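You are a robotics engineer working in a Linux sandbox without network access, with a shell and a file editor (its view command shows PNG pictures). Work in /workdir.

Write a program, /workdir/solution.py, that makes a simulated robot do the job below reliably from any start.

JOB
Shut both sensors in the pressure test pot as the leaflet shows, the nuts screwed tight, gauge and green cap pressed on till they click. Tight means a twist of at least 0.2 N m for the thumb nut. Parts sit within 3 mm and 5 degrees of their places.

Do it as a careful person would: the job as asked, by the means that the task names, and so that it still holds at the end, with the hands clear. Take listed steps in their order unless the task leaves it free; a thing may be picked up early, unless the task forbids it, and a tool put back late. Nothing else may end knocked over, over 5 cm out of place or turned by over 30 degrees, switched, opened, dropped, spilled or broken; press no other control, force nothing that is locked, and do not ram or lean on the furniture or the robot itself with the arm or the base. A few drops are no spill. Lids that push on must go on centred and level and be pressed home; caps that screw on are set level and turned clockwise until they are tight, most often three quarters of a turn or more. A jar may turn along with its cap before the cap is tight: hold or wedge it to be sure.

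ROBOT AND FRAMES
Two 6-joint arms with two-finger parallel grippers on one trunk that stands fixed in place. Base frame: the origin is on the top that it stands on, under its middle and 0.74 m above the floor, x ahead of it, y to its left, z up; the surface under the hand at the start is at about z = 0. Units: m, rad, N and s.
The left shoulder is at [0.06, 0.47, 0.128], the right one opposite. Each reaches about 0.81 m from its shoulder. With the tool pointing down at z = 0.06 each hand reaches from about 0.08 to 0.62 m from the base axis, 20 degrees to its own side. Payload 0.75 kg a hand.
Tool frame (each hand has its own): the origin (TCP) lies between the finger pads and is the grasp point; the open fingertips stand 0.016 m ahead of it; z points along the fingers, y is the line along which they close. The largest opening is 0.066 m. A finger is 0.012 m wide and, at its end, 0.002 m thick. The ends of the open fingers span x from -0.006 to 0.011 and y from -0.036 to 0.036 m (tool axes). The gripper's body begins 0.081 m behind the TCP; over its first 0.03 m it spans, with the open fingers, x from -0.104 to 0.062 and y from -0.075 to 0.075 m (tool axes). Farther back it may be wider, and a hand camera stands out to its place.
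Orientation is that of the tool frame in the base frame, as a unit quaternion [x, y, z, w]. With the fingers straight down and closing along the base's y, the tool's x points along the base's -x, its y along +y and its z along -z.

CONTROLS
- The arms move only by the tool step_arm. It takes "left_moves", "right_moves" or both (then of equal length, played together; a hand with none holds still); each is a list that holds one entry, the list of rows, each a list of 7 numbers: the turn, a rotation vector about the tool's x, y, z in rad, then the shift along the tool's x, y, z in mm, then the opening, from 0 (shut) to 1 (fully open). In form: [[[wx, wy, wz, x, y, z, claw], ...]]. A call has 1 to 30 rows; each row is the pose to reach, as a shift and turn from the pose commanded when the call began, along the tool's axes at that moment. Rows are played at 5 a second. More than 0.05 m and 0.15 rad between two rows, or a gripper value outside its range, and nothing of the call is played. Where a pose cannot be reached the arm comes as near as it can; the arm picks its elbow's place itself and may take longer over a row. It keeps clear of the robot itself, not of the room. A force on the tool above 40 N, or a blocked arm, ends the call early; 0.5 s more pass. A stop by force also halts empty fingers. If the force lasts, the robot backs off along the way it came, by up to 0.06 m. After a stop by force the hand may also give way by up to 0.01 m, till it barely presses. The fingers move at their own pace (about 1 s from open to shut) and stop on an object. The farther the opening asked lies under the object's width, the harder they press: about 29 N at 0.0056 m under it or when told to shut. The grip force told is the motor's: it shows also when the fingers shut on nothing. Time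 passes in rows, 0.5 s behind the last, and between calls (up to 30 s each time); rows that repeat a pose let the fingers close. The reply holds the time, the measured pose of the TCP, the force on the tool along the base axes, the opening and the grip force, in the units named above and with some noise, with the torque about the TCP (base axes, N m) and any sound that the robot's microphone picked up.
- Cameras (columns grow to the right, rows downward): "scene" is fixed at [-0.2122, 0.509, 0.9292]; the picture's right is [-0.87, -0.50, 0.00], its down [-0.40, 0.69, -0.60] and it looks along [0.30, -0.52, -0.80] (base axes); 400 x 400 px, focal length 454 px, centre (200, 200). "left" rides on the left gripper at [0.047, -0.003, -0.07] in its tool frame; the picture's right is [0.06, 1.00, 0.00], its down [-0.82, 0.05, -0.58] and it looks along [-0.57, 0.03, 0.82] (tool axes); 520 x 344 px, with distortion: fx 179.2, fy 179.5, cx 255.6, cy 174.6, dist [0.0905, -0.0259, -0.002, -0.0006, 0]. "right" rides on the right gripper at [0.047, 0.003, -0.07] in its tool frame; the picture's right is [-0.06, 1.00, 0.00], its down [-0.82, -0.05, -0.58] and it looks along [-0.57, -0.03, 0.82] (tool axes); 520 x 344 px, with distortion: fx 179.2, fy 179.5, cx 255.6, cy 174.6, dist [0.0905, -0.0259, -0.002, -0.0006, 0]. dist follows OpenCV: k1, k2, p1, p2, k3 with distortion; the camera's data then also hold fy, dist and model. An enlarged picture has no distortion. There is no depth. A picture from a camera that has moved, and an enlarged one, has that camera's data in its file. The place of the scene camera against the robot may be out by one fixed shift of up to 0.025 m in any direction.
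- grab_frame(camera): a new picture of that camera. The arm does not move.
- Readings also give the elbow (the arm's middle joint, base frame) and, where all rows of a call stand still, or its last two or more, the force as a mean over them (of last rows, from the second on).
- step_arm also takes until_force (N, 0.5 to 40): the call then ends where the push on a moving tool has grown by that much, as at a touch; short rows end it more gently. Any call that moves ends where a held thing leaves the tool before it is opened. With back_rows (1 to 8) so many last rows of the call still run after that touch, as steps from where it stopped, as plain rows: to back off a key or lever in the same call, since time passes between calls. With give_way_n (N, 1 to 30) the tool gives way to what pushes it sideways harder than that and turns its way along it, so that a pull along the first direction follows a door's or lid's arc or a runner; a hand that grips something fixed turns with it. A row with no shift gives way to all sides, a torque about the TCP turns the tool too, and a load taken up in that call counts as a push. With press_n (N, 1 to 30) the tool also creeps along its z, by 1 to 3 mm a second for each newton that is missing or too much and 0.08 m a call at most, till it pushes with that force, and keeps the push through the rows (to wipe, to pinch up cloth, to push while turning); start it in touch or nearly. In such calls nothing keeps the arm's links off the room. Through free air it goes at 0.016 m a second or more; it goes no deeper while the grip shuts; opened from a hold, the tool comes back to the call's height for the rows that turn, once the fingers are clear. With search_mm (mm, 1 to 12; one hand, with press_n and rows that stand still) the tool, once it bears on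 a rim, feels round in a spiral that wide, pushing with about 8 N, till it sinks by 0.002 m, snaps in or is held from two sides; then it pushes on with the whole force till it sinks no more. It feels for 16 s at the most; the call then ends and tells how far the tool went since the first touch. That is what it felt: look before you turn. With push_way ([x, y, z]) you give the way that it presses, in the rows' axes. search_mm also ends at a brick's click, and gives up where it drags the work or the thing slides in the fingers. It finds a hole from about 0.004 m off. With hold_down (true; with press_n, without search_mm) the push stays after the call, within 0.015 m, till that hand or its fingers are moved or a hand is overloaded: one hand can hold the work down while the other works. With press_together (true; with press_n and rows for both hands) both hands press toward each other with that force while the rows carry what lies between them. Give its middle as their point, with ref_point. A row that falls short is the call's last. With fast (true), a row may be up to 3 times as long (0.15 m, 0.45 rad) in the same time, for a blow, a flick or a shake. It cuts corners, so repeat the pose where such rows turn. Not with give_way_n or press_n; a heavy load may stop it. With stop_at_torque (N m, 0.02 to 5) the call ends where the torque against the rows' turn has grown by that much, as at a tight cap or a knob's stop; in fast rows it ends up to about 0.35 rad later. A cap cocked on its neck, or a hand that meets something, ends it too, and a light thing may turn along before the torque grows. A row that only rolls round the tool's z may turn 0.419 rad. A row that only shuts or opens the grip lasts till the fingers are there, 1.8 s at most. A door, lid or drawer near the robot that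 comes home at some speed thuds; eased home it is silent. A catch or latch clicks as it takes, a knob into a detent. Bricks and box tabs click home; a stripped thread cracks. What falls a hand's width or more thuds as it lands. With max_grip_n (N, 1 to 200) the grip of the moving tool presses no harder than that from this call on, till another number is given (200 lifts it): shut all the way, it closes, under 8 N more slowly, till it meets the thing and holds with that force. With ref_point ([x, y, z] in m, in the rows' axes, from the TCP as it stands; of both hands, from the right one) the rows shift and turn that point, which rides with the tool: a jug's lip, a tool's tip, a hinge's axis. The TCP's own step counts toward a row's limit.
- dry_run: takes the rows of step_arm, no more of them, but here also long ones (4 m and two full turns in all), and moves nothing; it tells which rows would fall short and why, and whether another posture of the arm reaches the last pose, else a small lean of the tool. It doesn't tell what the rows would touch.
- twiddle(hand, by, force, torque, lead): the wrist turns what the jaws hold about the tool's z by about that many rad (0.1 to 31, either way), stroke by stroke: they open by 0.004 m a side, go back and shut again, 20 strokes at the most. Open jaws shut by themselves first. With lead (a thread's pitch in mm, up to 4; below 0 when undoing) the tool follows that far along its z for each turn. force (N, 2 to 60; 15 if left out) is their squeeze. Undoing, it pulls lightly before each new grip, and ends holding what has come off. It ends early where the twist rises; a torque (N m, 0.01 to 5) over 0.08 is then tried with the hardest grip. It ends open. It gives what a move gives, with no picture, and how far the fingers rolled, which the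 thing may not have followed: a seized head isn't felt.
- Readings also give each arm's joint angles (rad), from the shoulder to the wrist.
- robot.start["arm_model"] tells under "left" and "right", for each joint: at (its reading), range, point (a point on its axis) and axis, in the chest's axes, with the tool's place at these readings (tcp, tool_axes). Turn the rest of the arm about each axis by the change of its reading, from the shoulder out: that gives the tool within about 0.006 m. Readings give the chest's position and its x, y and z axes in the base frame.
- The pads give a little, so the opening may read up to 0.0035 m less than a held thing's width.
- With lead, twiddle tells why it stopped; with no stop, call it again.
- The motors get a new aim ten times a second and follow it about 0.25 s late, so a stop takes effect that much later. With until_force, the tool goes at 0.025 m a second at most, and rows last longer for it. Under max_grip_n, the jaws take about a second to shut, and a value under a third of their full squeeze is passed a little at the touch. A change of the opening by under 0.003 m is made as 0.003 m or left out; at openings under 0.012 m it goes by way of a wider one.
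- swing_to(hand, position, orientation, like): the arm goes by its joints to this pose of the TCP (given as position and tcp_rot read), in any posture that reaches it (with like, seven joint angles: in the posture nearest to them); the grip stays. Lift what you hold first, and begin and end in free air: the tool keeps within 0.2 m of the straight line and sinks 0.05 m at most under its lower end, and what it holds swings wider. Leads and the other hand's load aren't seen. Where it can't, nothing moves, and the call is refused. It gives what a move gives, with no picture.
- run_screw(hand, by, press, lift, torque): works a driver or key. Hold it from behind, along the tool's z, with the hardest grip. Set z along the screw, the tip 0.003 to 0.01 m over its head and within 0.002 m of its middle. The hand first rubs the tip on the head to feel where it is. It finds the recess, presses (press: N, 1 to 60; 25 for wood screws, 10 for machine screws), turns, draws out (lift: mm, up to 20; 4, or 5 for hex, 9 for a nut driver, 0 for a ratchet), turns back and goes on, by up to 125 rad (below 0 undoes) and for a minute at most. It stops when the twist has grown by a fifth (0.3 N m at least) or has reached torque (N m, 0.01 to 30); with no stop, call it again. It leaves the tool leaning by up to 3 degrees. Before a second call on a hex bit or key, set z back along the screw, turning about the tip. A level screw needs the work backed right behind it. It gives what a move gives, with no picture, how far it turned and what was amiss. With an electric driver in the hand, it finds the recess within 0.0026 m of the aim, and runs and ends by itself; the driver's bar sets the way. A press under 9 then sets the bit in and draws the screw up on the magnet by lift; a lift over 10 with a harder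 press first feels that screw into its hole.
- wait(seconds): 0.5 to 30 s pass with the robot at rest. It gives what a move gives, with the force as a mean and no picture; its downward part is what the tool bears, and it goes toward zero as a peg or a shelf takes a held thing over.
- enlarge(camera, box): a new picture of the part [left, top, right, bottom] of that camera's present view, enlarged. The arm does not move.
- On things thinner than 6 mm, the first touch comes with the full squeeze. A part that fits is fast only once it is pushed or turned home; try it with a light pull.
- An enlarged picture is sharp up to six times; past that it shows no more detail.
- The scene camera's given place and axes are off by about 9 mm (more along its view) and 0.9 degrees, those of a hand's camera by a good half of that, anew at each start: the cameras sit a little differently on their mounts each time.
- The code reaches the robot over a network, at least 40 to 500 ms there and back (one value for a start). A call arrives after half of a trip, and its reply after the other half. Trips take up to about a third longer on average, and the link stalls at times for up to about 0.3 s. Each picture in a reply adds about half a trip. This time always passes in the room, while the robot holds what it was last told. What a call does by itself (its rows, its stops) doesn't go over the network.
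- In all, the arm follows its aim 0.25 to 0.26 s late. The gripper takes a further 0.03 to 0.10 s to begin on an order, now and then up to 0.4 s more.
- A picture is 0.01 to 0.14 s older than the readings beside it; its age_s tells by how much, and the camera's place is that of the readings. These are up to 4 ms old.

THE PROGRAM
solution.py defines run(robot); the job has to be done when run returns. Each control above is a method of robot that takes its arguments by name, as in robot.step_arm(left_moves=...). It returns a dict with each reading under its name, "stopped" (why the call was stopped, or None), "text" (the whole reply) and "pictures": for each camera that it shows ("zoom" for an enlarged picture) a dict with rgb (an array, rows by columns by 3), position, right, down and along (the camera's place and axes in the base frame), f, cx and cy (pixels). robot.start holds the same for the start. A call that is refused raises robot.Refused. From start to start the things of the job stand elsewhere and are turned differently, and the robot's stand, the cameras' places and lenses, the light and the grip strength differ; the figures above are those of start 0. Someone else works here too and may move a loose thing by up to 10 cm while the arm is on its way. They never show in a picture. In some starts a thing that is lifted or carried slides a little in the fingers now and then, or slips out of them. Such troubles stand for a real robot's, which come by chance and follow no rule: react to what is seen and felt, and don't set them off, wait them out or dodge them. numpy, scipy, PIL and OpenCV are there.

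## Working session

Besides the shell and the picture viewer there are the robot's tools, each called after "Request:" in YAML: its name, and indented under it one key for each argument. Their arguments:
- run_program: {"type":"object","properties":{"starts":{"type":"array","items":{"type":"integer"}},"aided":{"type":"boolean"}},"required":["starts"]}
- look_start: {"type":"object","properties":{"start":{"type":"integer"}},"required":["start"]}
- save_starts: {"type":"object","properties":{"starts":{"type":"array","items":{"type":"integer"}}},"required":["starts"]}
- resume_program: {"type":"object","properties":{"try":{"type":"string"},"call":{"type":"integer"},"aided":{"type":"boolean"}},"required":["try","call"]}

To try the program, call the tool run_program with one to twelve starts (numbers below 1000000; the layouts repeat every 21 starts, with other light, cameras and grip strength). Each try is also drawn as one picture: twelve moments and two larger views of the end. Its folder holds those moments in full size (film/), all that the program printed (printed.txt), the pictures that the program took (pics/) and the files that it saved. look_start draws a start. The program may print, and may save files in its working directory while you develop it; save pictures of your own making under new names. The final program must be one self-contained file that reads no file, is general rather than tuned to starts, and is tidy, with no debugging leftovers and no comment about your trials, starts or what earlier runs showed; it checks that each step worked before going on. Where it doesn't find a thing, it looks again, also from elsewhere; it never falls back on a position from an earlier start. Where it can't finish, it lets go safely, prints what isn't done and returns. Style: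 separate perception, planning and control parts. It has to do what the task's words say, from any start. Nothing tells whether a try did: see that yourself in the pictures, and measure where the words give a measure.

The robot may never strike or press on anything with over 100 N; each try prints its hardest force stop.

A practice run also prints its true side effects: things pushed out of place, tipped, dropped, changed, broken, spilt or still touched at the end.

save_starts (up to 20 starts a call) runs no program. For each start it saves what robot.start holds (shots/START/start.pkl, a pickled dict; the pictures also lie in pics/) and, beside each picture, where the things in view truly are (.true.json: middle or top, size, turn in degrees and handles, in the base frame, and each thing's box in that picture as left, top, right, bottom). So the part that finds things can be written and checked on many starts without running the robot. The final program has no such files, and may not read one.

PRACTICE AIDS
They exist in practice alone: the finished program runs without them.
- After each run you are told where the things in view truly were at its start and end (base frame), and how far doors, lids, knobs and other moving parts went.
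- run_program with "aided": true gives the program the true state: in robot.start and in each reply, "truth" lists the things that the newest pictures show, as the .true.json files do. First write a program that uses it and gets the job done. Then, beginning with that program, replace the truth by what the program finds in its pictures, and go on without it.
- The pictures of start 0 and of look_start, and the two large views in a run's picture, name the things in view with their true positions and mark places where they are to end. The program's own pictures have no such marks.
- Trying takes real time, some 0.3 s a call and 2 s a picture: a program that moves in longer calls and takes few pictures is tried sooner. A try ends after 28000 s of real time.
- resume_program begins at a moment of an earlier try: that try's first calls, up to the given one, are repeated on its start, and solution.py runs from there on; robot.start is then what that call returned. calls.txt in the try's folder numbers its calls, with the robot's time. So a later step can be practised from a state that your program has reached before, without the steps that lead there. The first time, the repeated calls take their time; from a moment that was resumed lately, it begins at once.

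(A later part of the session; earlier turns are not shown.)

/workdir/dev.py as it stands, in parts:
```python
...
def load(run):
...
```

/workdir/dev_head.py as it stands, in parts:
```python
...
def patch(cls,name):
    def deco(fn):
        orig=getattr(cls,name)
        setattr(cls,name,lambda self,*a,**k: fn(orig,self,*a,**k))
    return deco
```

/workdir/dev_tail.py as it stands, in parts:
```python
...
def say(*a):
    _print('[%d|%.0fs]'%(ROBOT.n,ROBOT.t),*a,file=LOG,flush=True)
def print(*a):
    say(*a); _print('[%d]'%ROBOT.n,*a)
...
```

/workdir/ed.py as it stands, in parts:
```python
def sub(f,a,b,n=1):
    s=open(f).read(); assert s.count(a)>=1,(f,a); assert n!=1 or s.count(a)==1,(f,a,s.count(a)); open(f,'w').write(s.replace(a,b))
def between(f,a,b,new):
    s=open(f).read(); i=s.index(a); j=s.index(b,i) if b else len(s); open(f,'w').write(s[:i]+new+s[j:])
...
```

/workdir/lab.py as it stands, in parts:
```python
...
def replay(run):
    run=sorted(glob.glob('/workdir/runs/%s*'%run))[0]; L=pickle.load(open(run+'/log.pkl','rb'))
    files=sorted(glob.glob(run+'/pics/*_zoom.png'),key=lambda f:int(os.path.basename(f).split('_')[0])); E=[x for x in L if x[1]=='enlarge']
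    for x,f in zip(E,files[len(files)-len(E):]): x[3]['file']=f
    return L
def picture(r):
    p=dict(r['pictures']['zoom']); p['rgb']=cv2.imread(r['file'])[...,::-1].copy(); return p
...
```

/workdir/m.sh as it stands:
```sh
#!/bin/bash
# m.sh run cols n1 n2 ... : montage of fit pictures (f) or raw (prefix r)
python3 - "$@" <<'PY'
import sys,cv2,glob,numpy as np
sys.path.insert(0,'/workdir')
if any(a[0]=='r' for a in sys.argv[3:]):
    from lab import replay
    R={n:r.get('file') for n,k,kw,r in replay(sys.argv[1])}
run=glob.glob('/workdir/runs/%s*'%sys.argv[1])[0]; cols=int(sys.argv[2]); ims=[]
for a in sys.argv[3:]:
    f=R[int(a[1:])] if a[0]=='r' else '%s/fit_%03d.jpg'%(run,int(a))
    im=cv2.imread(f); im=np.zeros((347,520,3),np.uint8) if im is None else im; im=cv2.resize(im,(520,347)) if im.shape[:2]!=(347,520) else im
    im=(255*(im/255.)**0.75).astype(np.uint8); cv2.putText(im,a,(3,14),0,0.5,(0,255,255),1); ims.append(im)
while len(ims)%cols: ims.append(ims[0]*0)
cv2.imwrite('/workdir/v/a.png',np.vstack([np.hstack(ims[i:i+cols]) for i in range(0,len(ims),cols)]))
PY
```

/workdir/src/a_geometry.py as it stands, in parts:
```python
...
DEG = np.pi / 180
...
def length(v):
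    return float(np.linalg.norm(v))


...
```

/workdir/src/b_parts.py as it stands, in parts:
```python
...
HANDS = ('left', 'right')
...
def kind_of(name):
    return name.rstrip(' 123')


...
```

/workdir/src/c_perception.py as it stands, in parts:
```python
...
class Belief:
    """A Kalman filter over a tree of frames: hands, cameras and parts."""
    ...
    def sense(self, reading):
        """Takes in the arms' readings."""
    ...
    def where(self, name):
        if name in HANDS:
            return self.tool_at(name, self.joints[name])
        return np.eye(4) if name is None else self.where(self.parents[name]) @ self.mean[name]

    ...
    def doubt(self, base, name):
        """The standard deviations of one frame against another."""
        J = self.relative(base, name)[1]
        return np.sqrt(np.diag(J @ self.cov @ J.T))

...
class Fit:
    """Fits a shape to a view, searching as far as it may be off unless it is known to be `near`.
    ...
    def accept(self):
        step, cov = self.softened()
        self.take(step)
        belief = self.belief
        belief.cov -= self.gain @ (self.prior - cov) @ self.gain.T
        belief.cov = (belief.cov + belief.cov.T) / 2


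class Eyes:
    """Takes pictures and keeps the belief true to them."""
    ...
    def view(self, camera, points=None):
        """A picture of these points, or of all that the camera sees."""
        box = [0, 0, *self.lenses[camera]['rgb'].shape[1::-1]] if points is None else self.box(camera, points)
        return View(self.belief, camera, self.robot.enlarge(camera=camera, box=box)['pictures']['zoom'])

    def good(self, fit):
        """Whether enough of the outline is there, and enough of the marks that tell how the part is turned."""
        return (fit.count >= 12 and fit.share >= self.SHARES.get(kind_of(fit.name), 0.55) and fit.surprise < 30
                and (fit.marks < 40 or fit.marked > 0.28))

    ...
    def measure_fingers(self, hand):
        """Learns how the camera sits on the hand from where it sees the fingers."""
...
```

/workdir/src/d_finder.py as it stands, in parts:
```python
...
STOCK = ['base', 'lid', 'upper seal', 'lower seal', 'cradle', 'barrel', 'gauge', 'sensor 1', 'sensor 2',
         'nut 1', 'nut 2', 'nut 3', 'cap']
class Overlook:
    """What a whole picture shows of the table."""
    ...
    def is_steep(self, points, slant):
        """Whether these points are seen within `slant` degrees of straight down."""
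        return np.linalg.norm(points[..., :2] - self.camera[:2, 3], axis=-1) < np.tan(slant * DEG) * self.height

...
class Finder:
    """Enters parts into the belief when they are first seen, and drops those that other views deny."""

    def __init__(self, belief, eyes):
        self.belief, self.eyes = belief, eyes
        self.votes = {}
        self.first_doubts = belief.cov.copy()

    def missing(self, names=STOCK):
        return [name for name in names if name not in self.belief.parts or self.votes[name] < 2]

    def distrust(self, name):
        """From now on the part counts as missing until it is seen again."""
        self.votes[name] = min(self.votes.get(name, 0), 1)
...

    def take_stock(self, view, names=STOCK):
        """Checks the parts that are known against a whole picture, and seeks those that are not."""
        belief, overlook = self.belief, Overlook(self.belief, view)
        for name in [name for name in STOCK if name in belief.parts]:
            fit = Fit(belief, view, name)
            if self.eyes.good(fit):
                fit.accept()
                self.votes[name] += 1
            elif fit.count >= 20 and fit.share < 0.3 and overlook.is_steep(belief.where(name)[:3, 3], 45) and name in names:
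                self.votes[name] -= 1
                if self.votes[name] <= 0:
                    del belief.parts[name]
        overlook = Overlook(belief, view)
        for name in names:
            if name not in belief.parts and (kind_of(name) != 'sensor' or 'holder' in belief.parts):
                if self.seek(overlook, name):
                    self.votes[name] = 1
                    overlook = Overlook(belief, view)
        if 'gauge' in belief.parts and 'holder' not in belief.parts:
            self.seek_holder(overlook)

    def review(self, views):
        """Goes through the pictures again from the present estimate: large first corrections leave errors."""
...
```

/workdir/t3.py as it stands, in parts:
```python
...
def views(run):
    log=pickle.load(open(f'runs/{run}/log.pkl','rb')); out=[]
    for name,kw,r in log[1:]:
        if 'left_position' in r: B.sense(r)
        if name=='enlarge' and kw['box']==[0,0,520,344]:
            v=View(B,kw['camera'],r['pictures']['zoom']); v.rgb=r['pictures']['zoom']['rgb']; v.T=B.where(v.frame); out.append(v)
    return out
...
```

View /workdir/runs/049_start39/film.png

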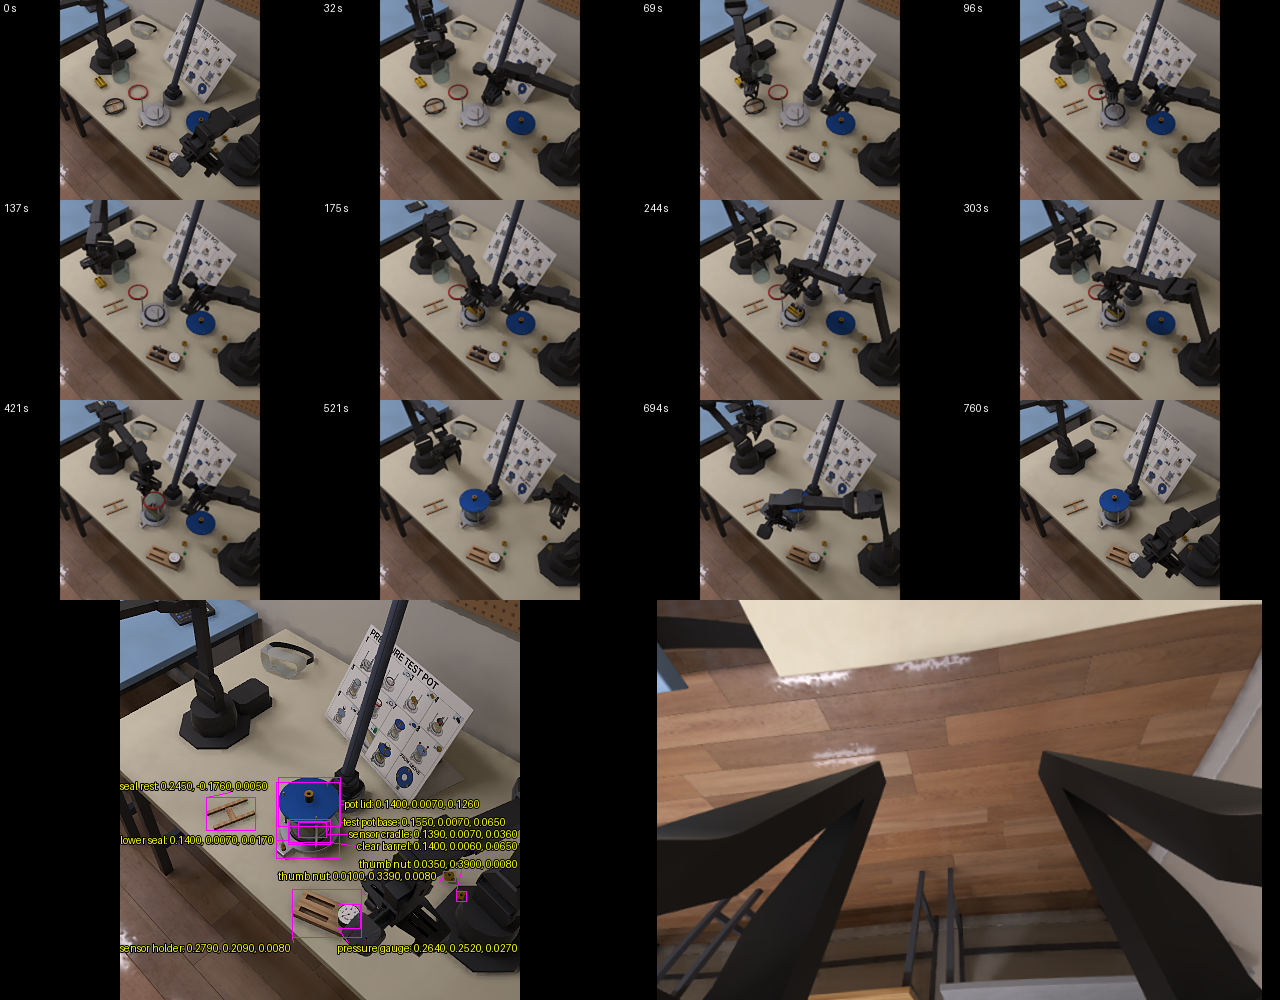

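```bash
cd /workdir; ./m.sh 049_start39 2 r280 r285 r287 r293
```

```text
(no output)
```

View /workdir/v/a.png

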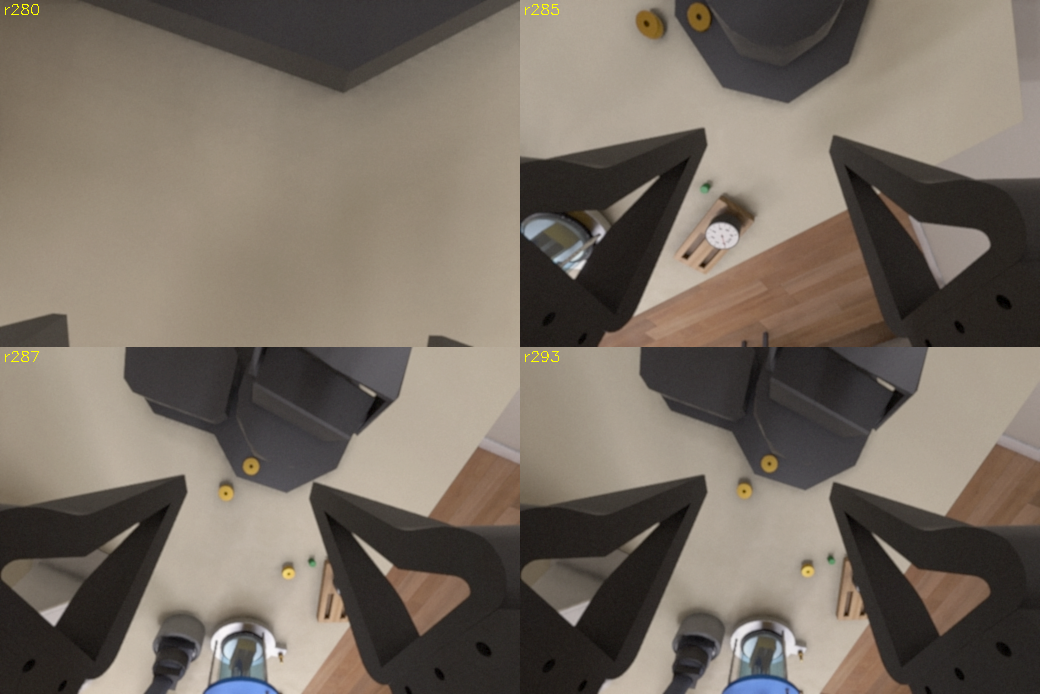

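```bash
cd /workdir
cat lab.py; cat dev_head.py; ls runs | grep '^04[4-9]' | tr '\n' ' '; cat ed.py mk.sh
```

```text
# offline helpers around the src parts
import pickle, glob, os, sys, time
for _f in sorted(glob.glob('/workdir/src/*.py')): exec(compile(open(_f).read(),_f,'exec'))
np.set_printoptions(precision=2,suppress=True,linewidth=170)
TN={'test pot base':'base','lower seal':'lower seal','upper seal':'upper seal','sensor cradle':'cradle','clear barrel':'barrel','pot lid':'lid','thumb nut':'nut','pressure gauge':'gauge','inlet cap':'cap','finished sensor':'sensor','sensor holder':'holder'}
def truth_poses(truths):
    P={}
    for tr in truths:
        for t in tr or []:
            if t['name'] not in TN: continue
            k=TN[t['name']]; c=np.array(t['centre'])*1000
            T=shift(c[0],c[1],t['foot_top_z'][0]*1000)@turn(z=t['yaw']*DEG)
            if k=='base': T=T@shift(y=15)
            same=[n for n in P if kind_of(n)==k]
            if any(length(P[n][:2,3]-T[:2,3])<8 for n in same): continue
            P[k+(' %d'%(len(same)+1) if k in('nut','sensor') else '')]=T
    return P
def draw(rgb,fits,scale=1):
    im=cv2.resize(rgb,None,fx=scale,fy=scale,interpolation=cv2.INTER_CUBIC)
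    for f in fits:
        if not hasattr(f,'outline'): continue
        for p,ok in zip(f.outline.pixels,f.agreeing):
            cv2.circle(im,tuple(np.round(((p+.5)*scale-.5)*16).astype(int)),12,(0,255,0) if ok else (255,0,255),-1,cv2.LINE_AA,4)
    return im
def sheet(ims,cols,name='v/a.png'):
    h=max(i.shape[0] for i in ims); w=max(i.shape[1] for i in ims)
    ims=[np.pad(i,((0,h-i.shape[0]),(0,w-i.shape[1]),(0,0))) for i in ims]
    while len(ims)%cols: ims.append(ims[0]*0)
    cv2.imwrite(name,np.vstack([np.hstack(ims[i:i+cols]) for i in range(0,len(ims),cols)])[...,::-1])
DM=np.array([1/DEG]*3+[1]*3)
def wire(im,v,Tc,T,shape,col=(0,255,255),sp=3):
    A=inverse(Tc)@T; eye=inverse(A)[:3,3]
    P=apply(A,np.vstack([s.edges(eye,sp)[0] for s in shape.solids])); P=P[P[:,2]>5]
    for p in v.pixels(P):
        if abs(p).max()<3000: cv2.circle(im,tuple(np.round(p*16).astype(int)),8,col,-1,cv2.LINE_AA,4)
    return im
def load_cp(path):
    st=pickle.load(open(path,'rb')); B=Belief(st['start']); B.__dict__.update(st['belief']); B.parts={n:SHAPES[kind_of(n)] for n in st['parts']}; B.clutter=[(T,SEAL_REST) for T in st.get('clutter',[])]; return B,st
def replay(run):
    run=sorted(glob.glob('/workdir/runs/%s*'%run))[0]; L=pickle.load(open(run+'/log.pkl','rb'))
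    files=sorted(glob.glob(run+'/pics/*_zoom.png'),key=lambda f:int(os.path.basename(f).split('_')[0])); E=[x for x in L if x[1]=='enlarge']
    for x,f in zip(E,files[len(files)-len(E):]): x[3]['file']=f
    return L
def picture(r):
    p=dict(r['pictures']['zoom']); p['rgb']=cv2.imread(r['file'])[...,::-1].copy(); return p
def gam(rgb,g=.6): return (255*(np.clip(rgb,0,255)/255)**g).astype(np.uint8)
import types as _t; _M=_t.ModuleType('<run_path>'); _M.__dict__.update(globals()); sys.modules['<run_path>']=_M


# ---------------------------------------------------------------- dev harness (not part of the final program)
import pickle, time, os, traceback
np.set_printoptions(precision=2,suppress=True,linewidth=170)
DM=np.array([1/DEG]*3+[1]*3)
TN={'test pot base':'base','lower seal':'lower seal','upper seal':'upper seal','sensor cradle':'cradle','clear barrel':'barrel','pot lid':'lid','thumb nut':'nut','pressure gauge':'gauge','inlet cap':'cap','finished sensor':'sensor','sensor holder':'holder','leaflet':'leaflet'}
def truth_pose(t):
    c=np.array(t['centre'])*1000
    T=shift(c[0],c[1],t['foot_top_z'][0]*1000)@turn(z=t['yaw']*DEG)
    return T@shift(y=15) if TN[t['name']]=='base' else T
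class Logged:
    def __init__(s,robot,n=0):
        s._r=robot; s.t=0; s.start=robot.start; s.n=n; s.log=[]; s.truth=list(robot.start.get('truth') or []); s.last=s.truth; s.Refused=robot.Refused
    def __getattr__(s,k):
        f=getattr(s._r,k)
        def call(**kw):
            s.n+=1
            r=f(**kw); s.t=r.get('t',s.t)
            if r.get('truth'): s.truth+=r['truth']; s.last=r['truth']
            q=dict(r); q['pictures']={c:{a:b for a,b in p.items() if a!='rgb'} for c,p in (r.get('pictures') or {}).items()}
            s.log.append((s.n,k,kw,q))
            if r.get('stopped') and 'torque grew' not in r['stopped']: print('STOPPED',r['stopped'][:110])
            if r.get('heard'): say('HEARD',r['heard'])
            return r
        return call
def patch(cls,name):
    def deco(fn):
        orig=getattr(cls,name)
        setattr(cls,name,lambda self,*a,**k: fn(orig,self,*a,**k))
    return deco
044_start12 044_start15 044_start3 044_start5 045_start12 046_start25 046_start32 046_start33 046_start36 047_start25 047_start32 047_start33 047_start36 048_start22 048_start26 048_start27 048_start28 048_start30 048_start31 048_start34 048_start35 049_start21 049_start23 049_start24 049_start29 049_start37 049_start38 049_start39 049_start40 049_start46 049_start53 049_start54 049_start57 def sub(f,a,b,n=1):
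    s=open(f).read(); assert s.count(a)>=1,(f,a); assert n!=1 or s.count(a)==1,(f,a,s.count(a)); open(f,'w').write(s.replace(a,b))
def between(f,a,b,new):
    s=open(f).read(); i=s.index(a); j=s.index(b,i) if b else len(s); open(f,'w').write(s[:i]+new+s[j:])
A,B_,C,D,E_,F,G=['/workdir/src/%s.py'%n for n in 'a_geometry b_parts c_perception d_finder e_planning f_control g_job'.split()]
#!/bin/bash
# mk.sh experiment.py : builds solution.py = src + dev harness + experiment
cd /workdir; cat src/*.py dev_head.py dev_tail.py $1 > solution.py; python3 -c "import solution"
```

```bash
cd /workdir; cp -r src old/src_049; python3 - <<'E'
from ed import *
between(D,'''    def take_stock(self, view, names=STOCK):''','''        overlook = Overlook(belief, view)
        for name in names:''','''    def fit_in_turn(self, view, names):
        """Fits these parts one after the other. Gives how well the picture bears them out, and the fits."""
        support, fits = 0.0, []
        for name in names:
            fit = Fit(self.belief, view, name)
            if self.eyes.good(fit):
                fit.accept()
            support += min(fit.count, 60) * (fit.share - 0.3 if self.eyes.good(fit) else min(0.0, fit.share - 0.3))
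            fits.append(fit)
        return support, fits

    def fit_known(self, view):
        """Fits all known parts. While the camera's place is in doubt the first fit may mislead the others,
        so each part is tried first and the best whole is kept, if there is a good one."""
        belief = self.belief
        known = [name for name in STOCK if name in belief.parts]
        firsts = [name for name in known if belief.doubt(view.frame, name)[3:].max() > self.VAGUE]
        if len(firsts) < 2:
            return self.fit_in_turn(view, known)[1]
        mean, cov = belief.mean, belief.cov
        outcomes = [(5.0, [], mean, cov)]
        for first in firsts:
            belief.mean, belief.cov = mean, cov.copy()
            if self.eyes.good(Fit(belief, view, first)):
                support, fits = self.fit_in_turn(view, sorted(known, key=lambda name: name != first))
                outcomes.append((support, fits, belief.mean, belief.cov))
        _, fits, belief.mean, belief.cov = max(outcomes, key=lambda outcome: outcome[0])
        return fits

    def take_stock(self, view, names=STOCK):
        """Checks the parts that are known against a whole picture, and seeks those that are not."""
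        belief, overlook = self.belief, Overlook(self.belief, view)
        for fit in self.fit_known(view):
            plain = fit.count >= 20 and overlook.is_steep(belief.where(fit.name)[:3, 3], 45)
            if self.eyes.good(fit):
                self.votes[fit.name] += 1
            elif plain and fit.share < 0.3 and fit.name in names:
                self.votes[fit.name] -= 1
                if self.votes[fit.name] <= 0:
                    del belief.parts[fit.name]
''')
sub(D,'''and drops those that other views deny."""

''','''and drops those that other views deny."""

    VAGUE = 12.0

''')
E
cat > hk_sup.py <<'E'
SUP=[]
@patch(Finder,'fit_in_turn')
def _(orig,self,view,names):
    r=orig(self,view,names); SUP.append((names[0] if names else None,round(r[0]))); return r
@patch(Finder,'fit_known')
def _(orig,self,view):
    SUP.clear(); t=time.time(); r=orig(self,view); say('SUP',view.camera,'%.1fs'%(time.time()-t),SUP,'kept' if r else 'NONE'); return r
E
python3 rp.py 049_start53 21 hk_sup.py; grep 'SUP\|errors\|right \[\|left \[\|votes' runs/rp/log.txt | cut -c1-300
```

```text
[6|6s]   votes {'base': 1, 'upper seal': 1, 'lower seal': 1, 'cradle': 1, 'barrel': 1}
[8|12s]   votes {'base': 2, 'upper seal': 2, 'lower seal': 2, 'cradle': 2, 'barrel': 2}
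[10|19s]   votes {'base': 3, 'upper seal': 3, 'lower seal': 3, 'cradle': 3, 'barrel': 2}
[12|23s]   votes {'base': 4, 'upper seal': 4, 'lower seal': 3, 'cradle': 3, 'barrel': 2}
[14|28s]   votes {'base': 5, 'upper seal': 5, 'lower seal': 3, 'cradle': 3, 'barrel': 3, 'lid': 1, 'gauge': 1, 'nut 1': 1, 'nut 2': 1, 'nut 3': 1, 'cap': 1, 'holder': 1, 'sensor 1': 1, 'sensor 2': 1}
[16|33s]   votes {'base': 6, 'upper seal': 6, 'lower seal': 4, 'cradle': 4, 'barrel': 4, 'lid': 2, 'gauge': 2, 'nut 1': 2, 'nut 2': 2, 'nut 3': 1, 'cap': 1, 'holder': 1, 'sensor 1': 2, 'sensor 2': 1}
[18|41s]   votes {'base': 7, 'upper seal': 6, 'lower seal': 5, 'cradle': 5, 'barrel': 4, 'lid': 3, 'gauge': 3, 'nut 1': 3, 'nut 2': 3, 'nut 3': 2, 'cap': 2, 'holder': 1, 'sensor 1': 3, 'sensor 2': 2}
[20|44s]   votes {'base': 8, 'upper seal': 7, 'lower seal': 6, 'cradle': 5, 'barrel': 5, 'lid': 4, 'gauge': 3, 'nut 1': 3, 'nut 2': 3, 'nut 3': 2, 'cap': 2, 'holder': 1, 'sensor 1': 3, 'sensor 2': 2}
[21|44s]   votes {'base': 9, 'upper seal': 8, 'lower seal': 7, 'cradle': 6, 'barrel': 5, 'lid': 5, 'gauge': 4, 'nut 1': 4, 'nut 2': 4, 'nut 3': 2, 'cap': 3, 'holder': 1, 'sensor 1': 4, 'sensor 2': 3}
[21|44s] errors 
[21|44s]    left [-0.8  -0.43 -0.15  2.41 -0.03 -2.87  0.    0.68 -0.07 -0.1  -1.53 -0.  ] cam [ 0.3  -0.04 -0.68 -4.16  4.12 -3.61] fr [-1.74 -1.99  1.92  2.95 -2.12 -2.14] [1.08 0.87 0.96 0.95 1.12 1.  ]
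[21|44s]    right [ 0.1  -0.05 -0.21 -0.5   0.23  2.15 -0.    0.12  0.06  0.13 -0.35  0.  ] cam [ 0.65  0.02 -0.09  1.08 -4.62  4.62] fr [-0.77 -2.34  1.19  3.07 -4.39 -2.18] [1.06 0.88 0.84 0.98 1.   1.01]
[174|289s]   votes {'base': 10, 'upper seal': 2, 'lower seal': 8, 'cradle': 7, 'barrel': 6, 'lid': 6, 'gauge': 4, 'nut 1': 4, 'nut 2': 5, 'nut 3': 2, 'cap': 3, 'holder': 1, 'sensor 1': 5, 'sensor 2': 4}
[292|479s] errors 
[292|479s]    left [-0.67 -0.15 -0.15  2.31 -0.34 -2.84  0.    0.11  0.3  -0.42 -0.8  -0.  ] cam [ 0.12  0.03 -0.67 -4.22  3.77 -3.43] fr [ 6.75  5.52  1.12 -8.88 -3.28 10.44] [1.08 1.05 1.   0.53 0.98 0.91]
[292|479s]    right [ 0.12 -0.08 -0.16 -0.5   0.2   2.27 -0.    0.03  0.1   0.23 -0.42  0.  ] cam [ 0.57  0.01 -0.09  1.11 -4.79  4.64] fr [-1.05 -2.95 -0.61  4.87  0.42  0.26] [0.93 1.41 1.05 0.52 1.06 0.92]Traceback (most recent call last):
  File "/workdir/rp.py", line 8, in <module>
    st=pickle.load(open(sorted(glob.glob(d+'/cp_*.pkl'))[-1],'rb'))
                        ~~~~~~~~~~~~~~~~~~~~~~~~~~~~~~~~^^^^
IndexError: list index out of range
```

Request:
save_starts:
  starts: [53]

```text
shots/53: start.pkl, pics/000_scene.true.json, pics/000_right.true.json, pics/000_left.true.json
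```

```bash
cd /workdir; python3 - <<'E'
from ed import *
sub('rp.py',"st=pickle.load(open(sorted(glob.glob(d+'/cp_*.pkl'))[-1],'rb'))","cps=sorted(glob.glob(d+'/cp_*.pkl')); st=pickle.load(open(cps[-1],'rb')) if cps else {'start':pickle.load(open('shots/%s/start.pkl'%d.split('start')[-1],'rb'))}")
E
python3 rp.py 049_start53 21 hk_sup.py; grep 'SUP\|errors\|right \[\|left \[\|votes' runs/rp/log.txt | cut -c1-300
```

```text
diverged at 18: step_arm
[6|7s] SUP left 0.0s [(None, 0)] NONE
[6|7s]   votes {'base': 1, 'upper seal': 1, 'lower seal': 1, 'cradle': 1, 'barrel': 1}
[8|14s] SUP left 0.1s [('base', 154)] kept
[8|14s]   votes {'base': 2, 'upper seal': 2, 'lower seal': 2, 'cradle': 2, 'barrel': 2}
[10|21s] SUP left 0.0s [('base', 160)] kept
[10|21s]   votes {'base': 3, 'upper seal': 3, 'lower seal': 3, 'cradle': 3, 'barrel': 3}
[12|26s] SUP left 0.0s [('base', 43)] kept
[12|26s]   votes {'base': 4, 'upper seal': 4, 'lower seal': 3, 'cradle': 3, 'barrel': 3}
[14|31s] SUP right 0.5s [('base', -18), ('upper seal', 143), ('lower seal', 147), ('cradle', 144), ('barrel', 142)] kept
[14|31s]   votes {'base': 5, 'upper seal': 5, 'lower seal': 4, 'cradle': 4, 'barrel': 4, 'lid': 1, 'gauge': 1, 'nut 1': 1, 'nut 2': 1, 'nut 3': 1, 'cap': 1, 'holder': 1, 'sensor 1': 1, 'sensor 2': 1}
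[16|37s] SUP right 0.1s [('base', 244)] kept
[16|37s]   votes {'base': 6, 'upper seal': 6, 'lower seal': 5, 'cradle': 5, 'barrel': 5, 'lid': 2, 'gauge': 2, 'nut 1': 2, 'nut 2': 2, 'nut 3': 2, 'cap': 1, 'holder': 1, 'sensor 1': 2, 'sensor 2': 2}
[18|46s] errors base [ 1. -2. -0.] upper seal [-0. -1. -1.] lower seal [-1. -3. -0.] cradle [-1. -1.  0.] barrel [-1. -2.  1.] lid [ 1. -1. -0.] gauge [ 2. -3. -0.] nut 1 [ 2. -3.  0.] nut 2 [ 1. -3. -0.] nut 3 [ 3. -3. -0.] cap [ 1. -3. -0.] holder [ 1. -4.  0.] sensor 1 [ 2. -3.  0.] sensor 2 [ 1.
[18|46s]    left [-1.52 -0.49  0.03  3.75  1.03  2.47 -0.    0.46 -0.4   0.13 -0.73 -0.  ] cam [-0.14  0.47 -0.43 -1.8   1.12  8.57] fr [-1.79 -1.19 -2.42  3.72 -0.59 -2.29] [1.08 0.99 0.97 0.99 1.12 1.11]
[18|46s]    right [ 0.46  0.21 -0.19 -1.7   0.18 -1.64 -0.   -0.    0.3   0.25 -0.13 -0.  ] cam [-0.12  0.18  0.11  1.14  5.61  3.31] fr [-12. -12. -12.  12. -12.  12.] [1.8  0.5  0.94 1.29 1.8  0.91]
```

```bash
cd /workdir; cat > t60.py <<'E'
# survey stress test on recorded pictures: t60.py SIGMA_DEG SEEDS RUN...
import sys; from lab import *
sig=float(sys.argv[1]); seeds=int(sys.argv[2])
def run(name,seed):
    d=sorted(glob.glob('runs/%s*'%name))[0]; cps=sorted(glob.glob(d+'/cp_*.pkl'))
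    st=pickle.load(open(cps[-1],'rb')) if cps else {'start':pickle.load(open('shots/%s/start.pkl'%d.split('start')[-1],'rb'))}
    L=replay(name); B=Belief(st['start']); rng=np.random.default_rng(seed)
    if seed:
        for h in HANDS: B.mean[h+' joints'][:6]=rng.normal(0,sig*DEG,6)*(1,.5,.5,1,1,1)
    class R:
        start=st['start']
        def enlarge(s,**k): return {'pictures':{'zoom':picture(s.r)}}
    r=R(); E=Eyes(r,B); F=None; views=[]; k=0; sup=[]
    for n,kind,kw,rep in L:
        if kind!='enlarge': B.sense(rep); continue
        r.r=rep; k+=1; cam=kw['camera']
        if k<=2: E.measure_fingers(cam); continue
        if F is None:
            F=Finder(B,E); o=F.fit_known
            def fk(v):
                x=o(v); sup.append(round(sum(min(f.count,60)*(f.share-.3 if E.good(f) else min(0,f.share-.3)) for f in x)) if x else None); return x
            F.fit_known=fk
        views.append(E.view(cam))
        if cam=='scene': F.take_stock(views[-1],[]); break
        F.take_stock(views[-1])
        if len(views)%2==0: F.review(views)
    return B,F,sup,st
for name in sys.argv[3:]:
    ref=None
    for seed in range(seeds+1):
        B,F,sup,st=run(name,seed)
        if ref is None: ref=B
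        err=max(min(length(B.where(n)[:3,3]-ref.where(m)[:3,3]) for m in ref.parts if kind_of(m)==kind_of(n)) if any(kind_of(m)==kind_of(n) for m in ref.parts) else 0 for n in B.parts)
        z=max(np.abs(B.mean[h+' joints'][:6]).max() for h in HANDS)/DEG
        print(name,seed,'err %.0f'%err,'maxjoint %.1f'%z,sup,'missing',F.missing(),flush=True)
E
R=$(ls runs | grep '^04[6-9]_' | grep -v '^047'); (python3 t60.py 2 2 $(echo "$R" | awk 'NR%2') > /tmp/s1.out 2>&1 &  python3 t60.py 2 2 $(echo "$R" | awk 'NR%2==0') > /tmp/s2.out 2>&1; wait); cat /tmp/s1.out /tmp/s2.out | cut -c1-170
```

```text
Traceback (most recent call last):
  File "/workdir/t60.py", line 31, in <module>
    B,F,sup,st=run(name,seed)
               ~~~^^^^^^^^^^^
  File "/workdir/t60.py", line 6, in run
    st=pickle.load(open(cps[-1],'rb')) if cps else {'start':pickle.load(open('shots/%s/start.pkl'%d.split('start')[-1],'rb'))}
       ~~~~~~~~~~~^^^^^^^^^^^^^^^^^^^^
EOFError: Ran out of input
Traceback (most recent call last):
  File "/workdir/t60.py", line 31, in <module>
    B,F,sup,st=run(name,seed)
               ~~~^^^^^^^^^^^
  File "/workdir/t60.py", line 6, in run
    st=pickle.load(open(cps[-1],'rb')) if cps else {'start':pickle.load(open('shots/%s/start.pkl'%d.split('start')[-1],'rb'))}
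       ~~~~~~~~~~~^^^^^^^^^^^^^^^^^^^^
EOFError: Ran out of input
```

```bash
cd /workdir; df -h . | tail -1; for d in runs/04[6-9]*; do echo $d $(ls $d/cp_*.pkl 2>/dev/null | wc -l) $(find $d -name 'cp_*.pkl' -size 0 | wc -l) $(ls -la $d/log.pkl | awk '{print $5}') $(ls $d/pics | wc -l); done; du -sh runs
```

```text
/dev/vda        252G  5.9G   76G   8% /
runs/046_start25 1 0 100963 28
runs/046_start32 1 0 103226 28
runs/046_start33 1 0 101766 28
runs/046_start36 1 0 103218 28
runs/047_start25 22 0 3355892 418
runs/047_start32 22 0 3213134 440
runs/047_start33 22 0 3158810 414
runs/047_start36 22 0 3351214 426
runs/048_start22 22 0 1471746 422
runs/048_start26 22 0 1437897 454
runs/048_start27 22 0 1440424 416
runs/048_start28 22 0 1333083 408
runs/048_start30 22 0 1362455 414
runs/048_start31 22 0 1338964 404
runs/048_start34 22 0 2071200 658
runs/048_start35 22 0 1466208 456
runs/049_start21 22 0 2936229 402
runs/049_start23 22 0 3043640 406
runs/049_start24 22 0 3224426 424
runs/049_start29 22 0 3210592 444
runs/049_start37 22 0 3305354 440
runs/049_start38 22 0 3472758 470
runs/049_start39 9 0 1379755 236
runs/049_start40 22 0 3175957 398
runs/049_start46 22 0 2938236 410
runs/049_start53 0 0 203063 46
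runs/049_start54 22 0 3027193 402
runs/049_start57 22 0 3490603 428
4.3G	runs
```

```bash
cd /workdir; R=$(ls runs | grep '^04[7-9]_'); (timeout 560 python3 t60.py 2 2 $(echo "$R" | awk 'NR%2') > /tmp/s1.out 2>&1 &  timeout 560 python3 t60.py 2 2 $(echo "$R" | awk 'NR%2==0') > /tmp/s2.out 2>&1; wait); cat /tmp/s1.out /tmp/s2.out | cut -c1-170
```

```text
047_start25 0 err 0 maxjoint 2.3 [None, 124, 133, 40, 150, 229, 206, 133, 301] missing []
047_start25 1 err 0 maxjoint 2.3 [None, 80, 136, 39, 149, 225, 202, 131, 300] missing []
047_start25 2 err 0 maxjoint 2.3 [None, 130, 134, 38, 149, 228, 206, 131, 301] missing []
047_start33 0 err 0 maxjoint 3.2 [None, 159, 177, 63, 155, 149, 151, 145, 358] missing []
047_start33 1 err 0 maxjoint 3.1 [None, 130, 153, 36, 151, 150, 153, 146, 363] missing []
047_start33 2 err 0 maxjoint 3.1 [None, 133, 161, 36, 130, 117, 153, 146, 364] missing []
048_start22 0 err 0 maxjoint 3.5 [None, 144, 144, 40, 140, 182, 195, 165, 327] missing []
048_start22 1 err 0 maxjoint 3.5 [None, 126, 142, 39, 140, 182, 194, 163, 327] missing []
048_start22 2 err 0 maxjoint 3.5 [None, 143, 143, 40, 141, 181, 194, 161, 326] missing []
048_start27 0 err 0 maxjoint 2.4 [None, 123, 148, 34, 128, 197, 164, 112, 300] missing []
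048_start27 1 err 0 maxjoint 2.4 [None, 142, 149, 35, 130, 194, 164, 113, 299] missing []
048_start27 2 err 0 maxjoint 2.4 [None, 143, 151, 35, 130, 197, 165, 112, 299] missing []
048_start30 0 err 0 maxjoint 3.1 [None, 134, 149, 67, 132, 214, 194, 113, 264] missing ['nut 2']
048_start30 1 err 0 maxjoint 3.1 [None, 122, 148, 52, 135, 216, 193, 113, 264] missing ['nut 2']
048_start30 2 err 0 maxjoint 3.1 [None, 118, 151, 52, 134, 214, 194, 111, 261] missing ['nut 2']
048_start34 0 err 0 maxjoint 2.7 [None, 143, 155, 74, 133, 230, 176, 113, 328] missing []
048_start34 1 err 1 maxjoint 2.7 [None, 136, 149, 67, 117, 208, 176, 111, 325] missing []
048_start34 2 err 0 maxjoint 2.7 [None, 144, 156, 74, 132, 80, 171, 114, 329] missing []
049_start21 0 err 0 maxjoint 2.8 [None, 132, 150, 43, 102, 233, 206, 104, 331] missing []
049_start21 1 err 1 maxjoint 2.8 [None, 115, 134, 27, 102, 230, 209, 106, 335] missing []
049_start21 2 err 0 maxjoint 2.8 [None, 128, 151, 43, 103, 228, 197, 104, 333] missing []
049_start24 0 err 0 maxjoint 6.4 [None, 132, 148, 33, 115, 242, 225, 112, 278] missing []
049_start24 1 err 0 maxjoint 6.4 [None, 133, 148, 33, 116, 240, 223, 113, 280] missing []
049_start24 2 err 0 maxjoint 6.4 [None, 133, 148, 34, 116, 160, 221, 113, 279] missing []
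049_start37 0 err 0 maxjoint 2.6 [None, 183, 179, 35, 232, 302, 152, 194, 361] missing []
049_start37 1 err 0 maxjoint 2.6 [None, 151, 147, 8, 232, 285, 152, 191, 361] missing []
049_start37 2 err 0 maxjoint 2.6 [None, 157, 172, 34, 209, 282, 154, 195, 360] missing []
049_start39 0 err 0 maxjoint 4.7 [None, 86, 163, 50, 104, 223, 141, 149, 346] missing []
049_start39 1 err 1 maxjoint 4.7 [None, 64, 54, 26, 105, 245, 137, 151, 350] missing []
049_start39 2 err 0 maxjoint 4.7 [None, 108, 168, 49, 105, 240, 139, 149, 346] missing []
049_start46 0 err 0 maxjoint 2.3 [None, 131, 138, 41, 88, 245, 182, 97, 239] missing []
049_start46 1 err 1 maxjoint 2.3 [None, 121, 131, 27, 88, 247, 186, 99, 240] missing []
049_start46 2 err 1 maxjoint 2.4 [None, 119, 142, 39, 87, 246, 182, 101, 241] missing []
049_start54 0 err 0 maxjoint 3.2 [None, 140, 176, 31, 175, 164, 168, 148, 320] missing []
049_start54 1 err 0 maxjoint 3.2 [None, 139, 178, 31, 170, 164, 167, 145, 321] missing []
049_start54 2 err 1 maxjoint 3.1 [None, 41, -35, -6, 108, 122, 167, 146, 322] missing []
047_start32 0 err 0 maxjoint 3.8 [None, 137, 137, 20, 148, 280, 211, 160, 298] missing []
047_start32 1 err 0 maxjoint 3.8 [None, 134, 137, 18, 148, 282, 210, 160, 298] missing []
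047_start32 2 err 0 maxjoint 3.8 [None, 137, 135, 19, 148, 284, 211, 160, 298] missing []
047_start36 0 err 0 maxjoint 3.8 [None, 144, 161, 40, 102, 272, 166, 124, 314] missing []
047_start36 1 err 0 maxjoint 3.9 [None, 126, 161, 37, 100, 273, 166, 124, 313] missing []
047_start36 2 err 0 maxjoint 3.9 [None, 129, 161, 39, 103, 272, 170, 128, 310] missing []
048_start26 0 err 0 maxjoint 2.2 [None, 132, 156, 40, 89, 194, 127, 101, 294] missing ['nut 3']
048_start26 1 err 0 maxjoint 2.2 [None, 130, 155, 40, 89, 193, 128, 101, 292] missing ['nut 3']
048_start26 2 err 0 maxjoint 2.2 [None, 130, 154, 40, 90, 200, 126, 99, 295] missing ['nut 3']
048_start28 0 err 0 maxjoint 5.3 [None, 77, 85, 13, 114, 217, 137, 156, 297] missing []
048_start28 1 err 1 maxjoint 5.4 [None, 74, 86, 13, 101, 209, 140, 122, 298] missing ['barrel']
048_start28 2 err 1 maxjoint 5.3 [None, 87, 78, 8, 112, 67, 139, 140, 298] missing ['nut 1']
048_start31 0 err 0 maxjoint 1.7 [None, 142, 124, 29, 90, 220, 203, 131, 306] missing []
048_start31 1 err 0 maxjoint 1.7 [None, 139, 123, 33, 89, 219, 201, 129, 306] missing []
048_start31 2 err 0 maxjoint 1.7 [None, 140, 124, 31, 90, 215, 204, 132, 302] missing []
048_start35 0 err 0 maxjoint 2.9 [None, 131, 135, 36, 86, 238, 264, 126, 290] missing []
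048_start35 1 err 1 maxjoint 2.9 [None, 114, 137, 36, 85, 240, 259, 129, 289] missing []
048_start35 2 err 1 maxjoint 2.9 [None, 113, 126, 21, 84, 235, 263, 129, 289] missing []
049_start23 0 err 0 maxjoint 1.5 [None, 136, 139, 38, 149, 258, 157, 94, 369] missing []
049_start23 1 err 1 maxjoint 1.5 [None, 122, 140, 38, 151, 259, 161, 96, 368] missing []
049_start23 2 err 0 maxjoint 1.5 [None, 135, 138, 38, 148, 255, 158, 94, 368] missing []
049_start29 0 err 0 maxjoint 4.9 [None, 73, 162, 51, 180, 212, 158, 179, 311] missing ['nut 3']
049_start29 1 err 14 maxjoint 4.9 [None, 29, 95, 18, 141, 142, 151, 157, 280] missing ['nut 3']
049_start29 2 err 40 maxjoint 4.8 [None, -8, 59, 0, 116, 185, 62, 81, 280] missing ['nut 3']
049_start38 0 err 0 maxjoint 1.8 [None, 149, 154, 44, 89, 222, 216, 86, 325] missing []
049_start38 1 err 0 maxjoint 1.9 [None, 133, 134, 33, 90, 225, 213, 87, 325] missing []
049_start38 2 err 0 maxjoint 1.8 [None, 133, 135, 33, 89, 227, 211, 87, 324] missing []
049_start40 0 err 0 maxjoint 3.4 [None, 151, 145, 41, 141, 231, 172, 101, 325] missing []
049_start40 1 err 1 maxjoint 3.4 [None, 131, 160, 39, 137, 228, 171, 100, 326] missing []
049_start40 2 err 0 maxjoint 3.3 [None, 150, 143, 41, 142, 226, 173, 101, 324] missing []
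049_start53 0 err 0 maxjoint 3.7 [None, 154, 160, 43, 147, 244, 211, 227, 287] missing []
049_start53 1 err 0 maxjoint 3.8 [None, 137, 158, 41, 146, 247, 209, 230, 283] missing []
049_start53 2 err 0 maxjoint 3.7 [None, 135, 158, 41, 145, 240, 208, 232, 282] missing []
049_start57 0 err 0 maxjoint 3.9 [None, 137, 152, 43, 141, 296, 224, 163, 327] missing []
049_start57 1 err 0 maxjoint 3.9 [None, 123, 155, 39, 145, 297, 223, 166, 327] missing []
049_start57 2 err 0 maxjoint 3.9 [None, 121, 156, 41, 143, 291, 223, 168, 328] missing []
```

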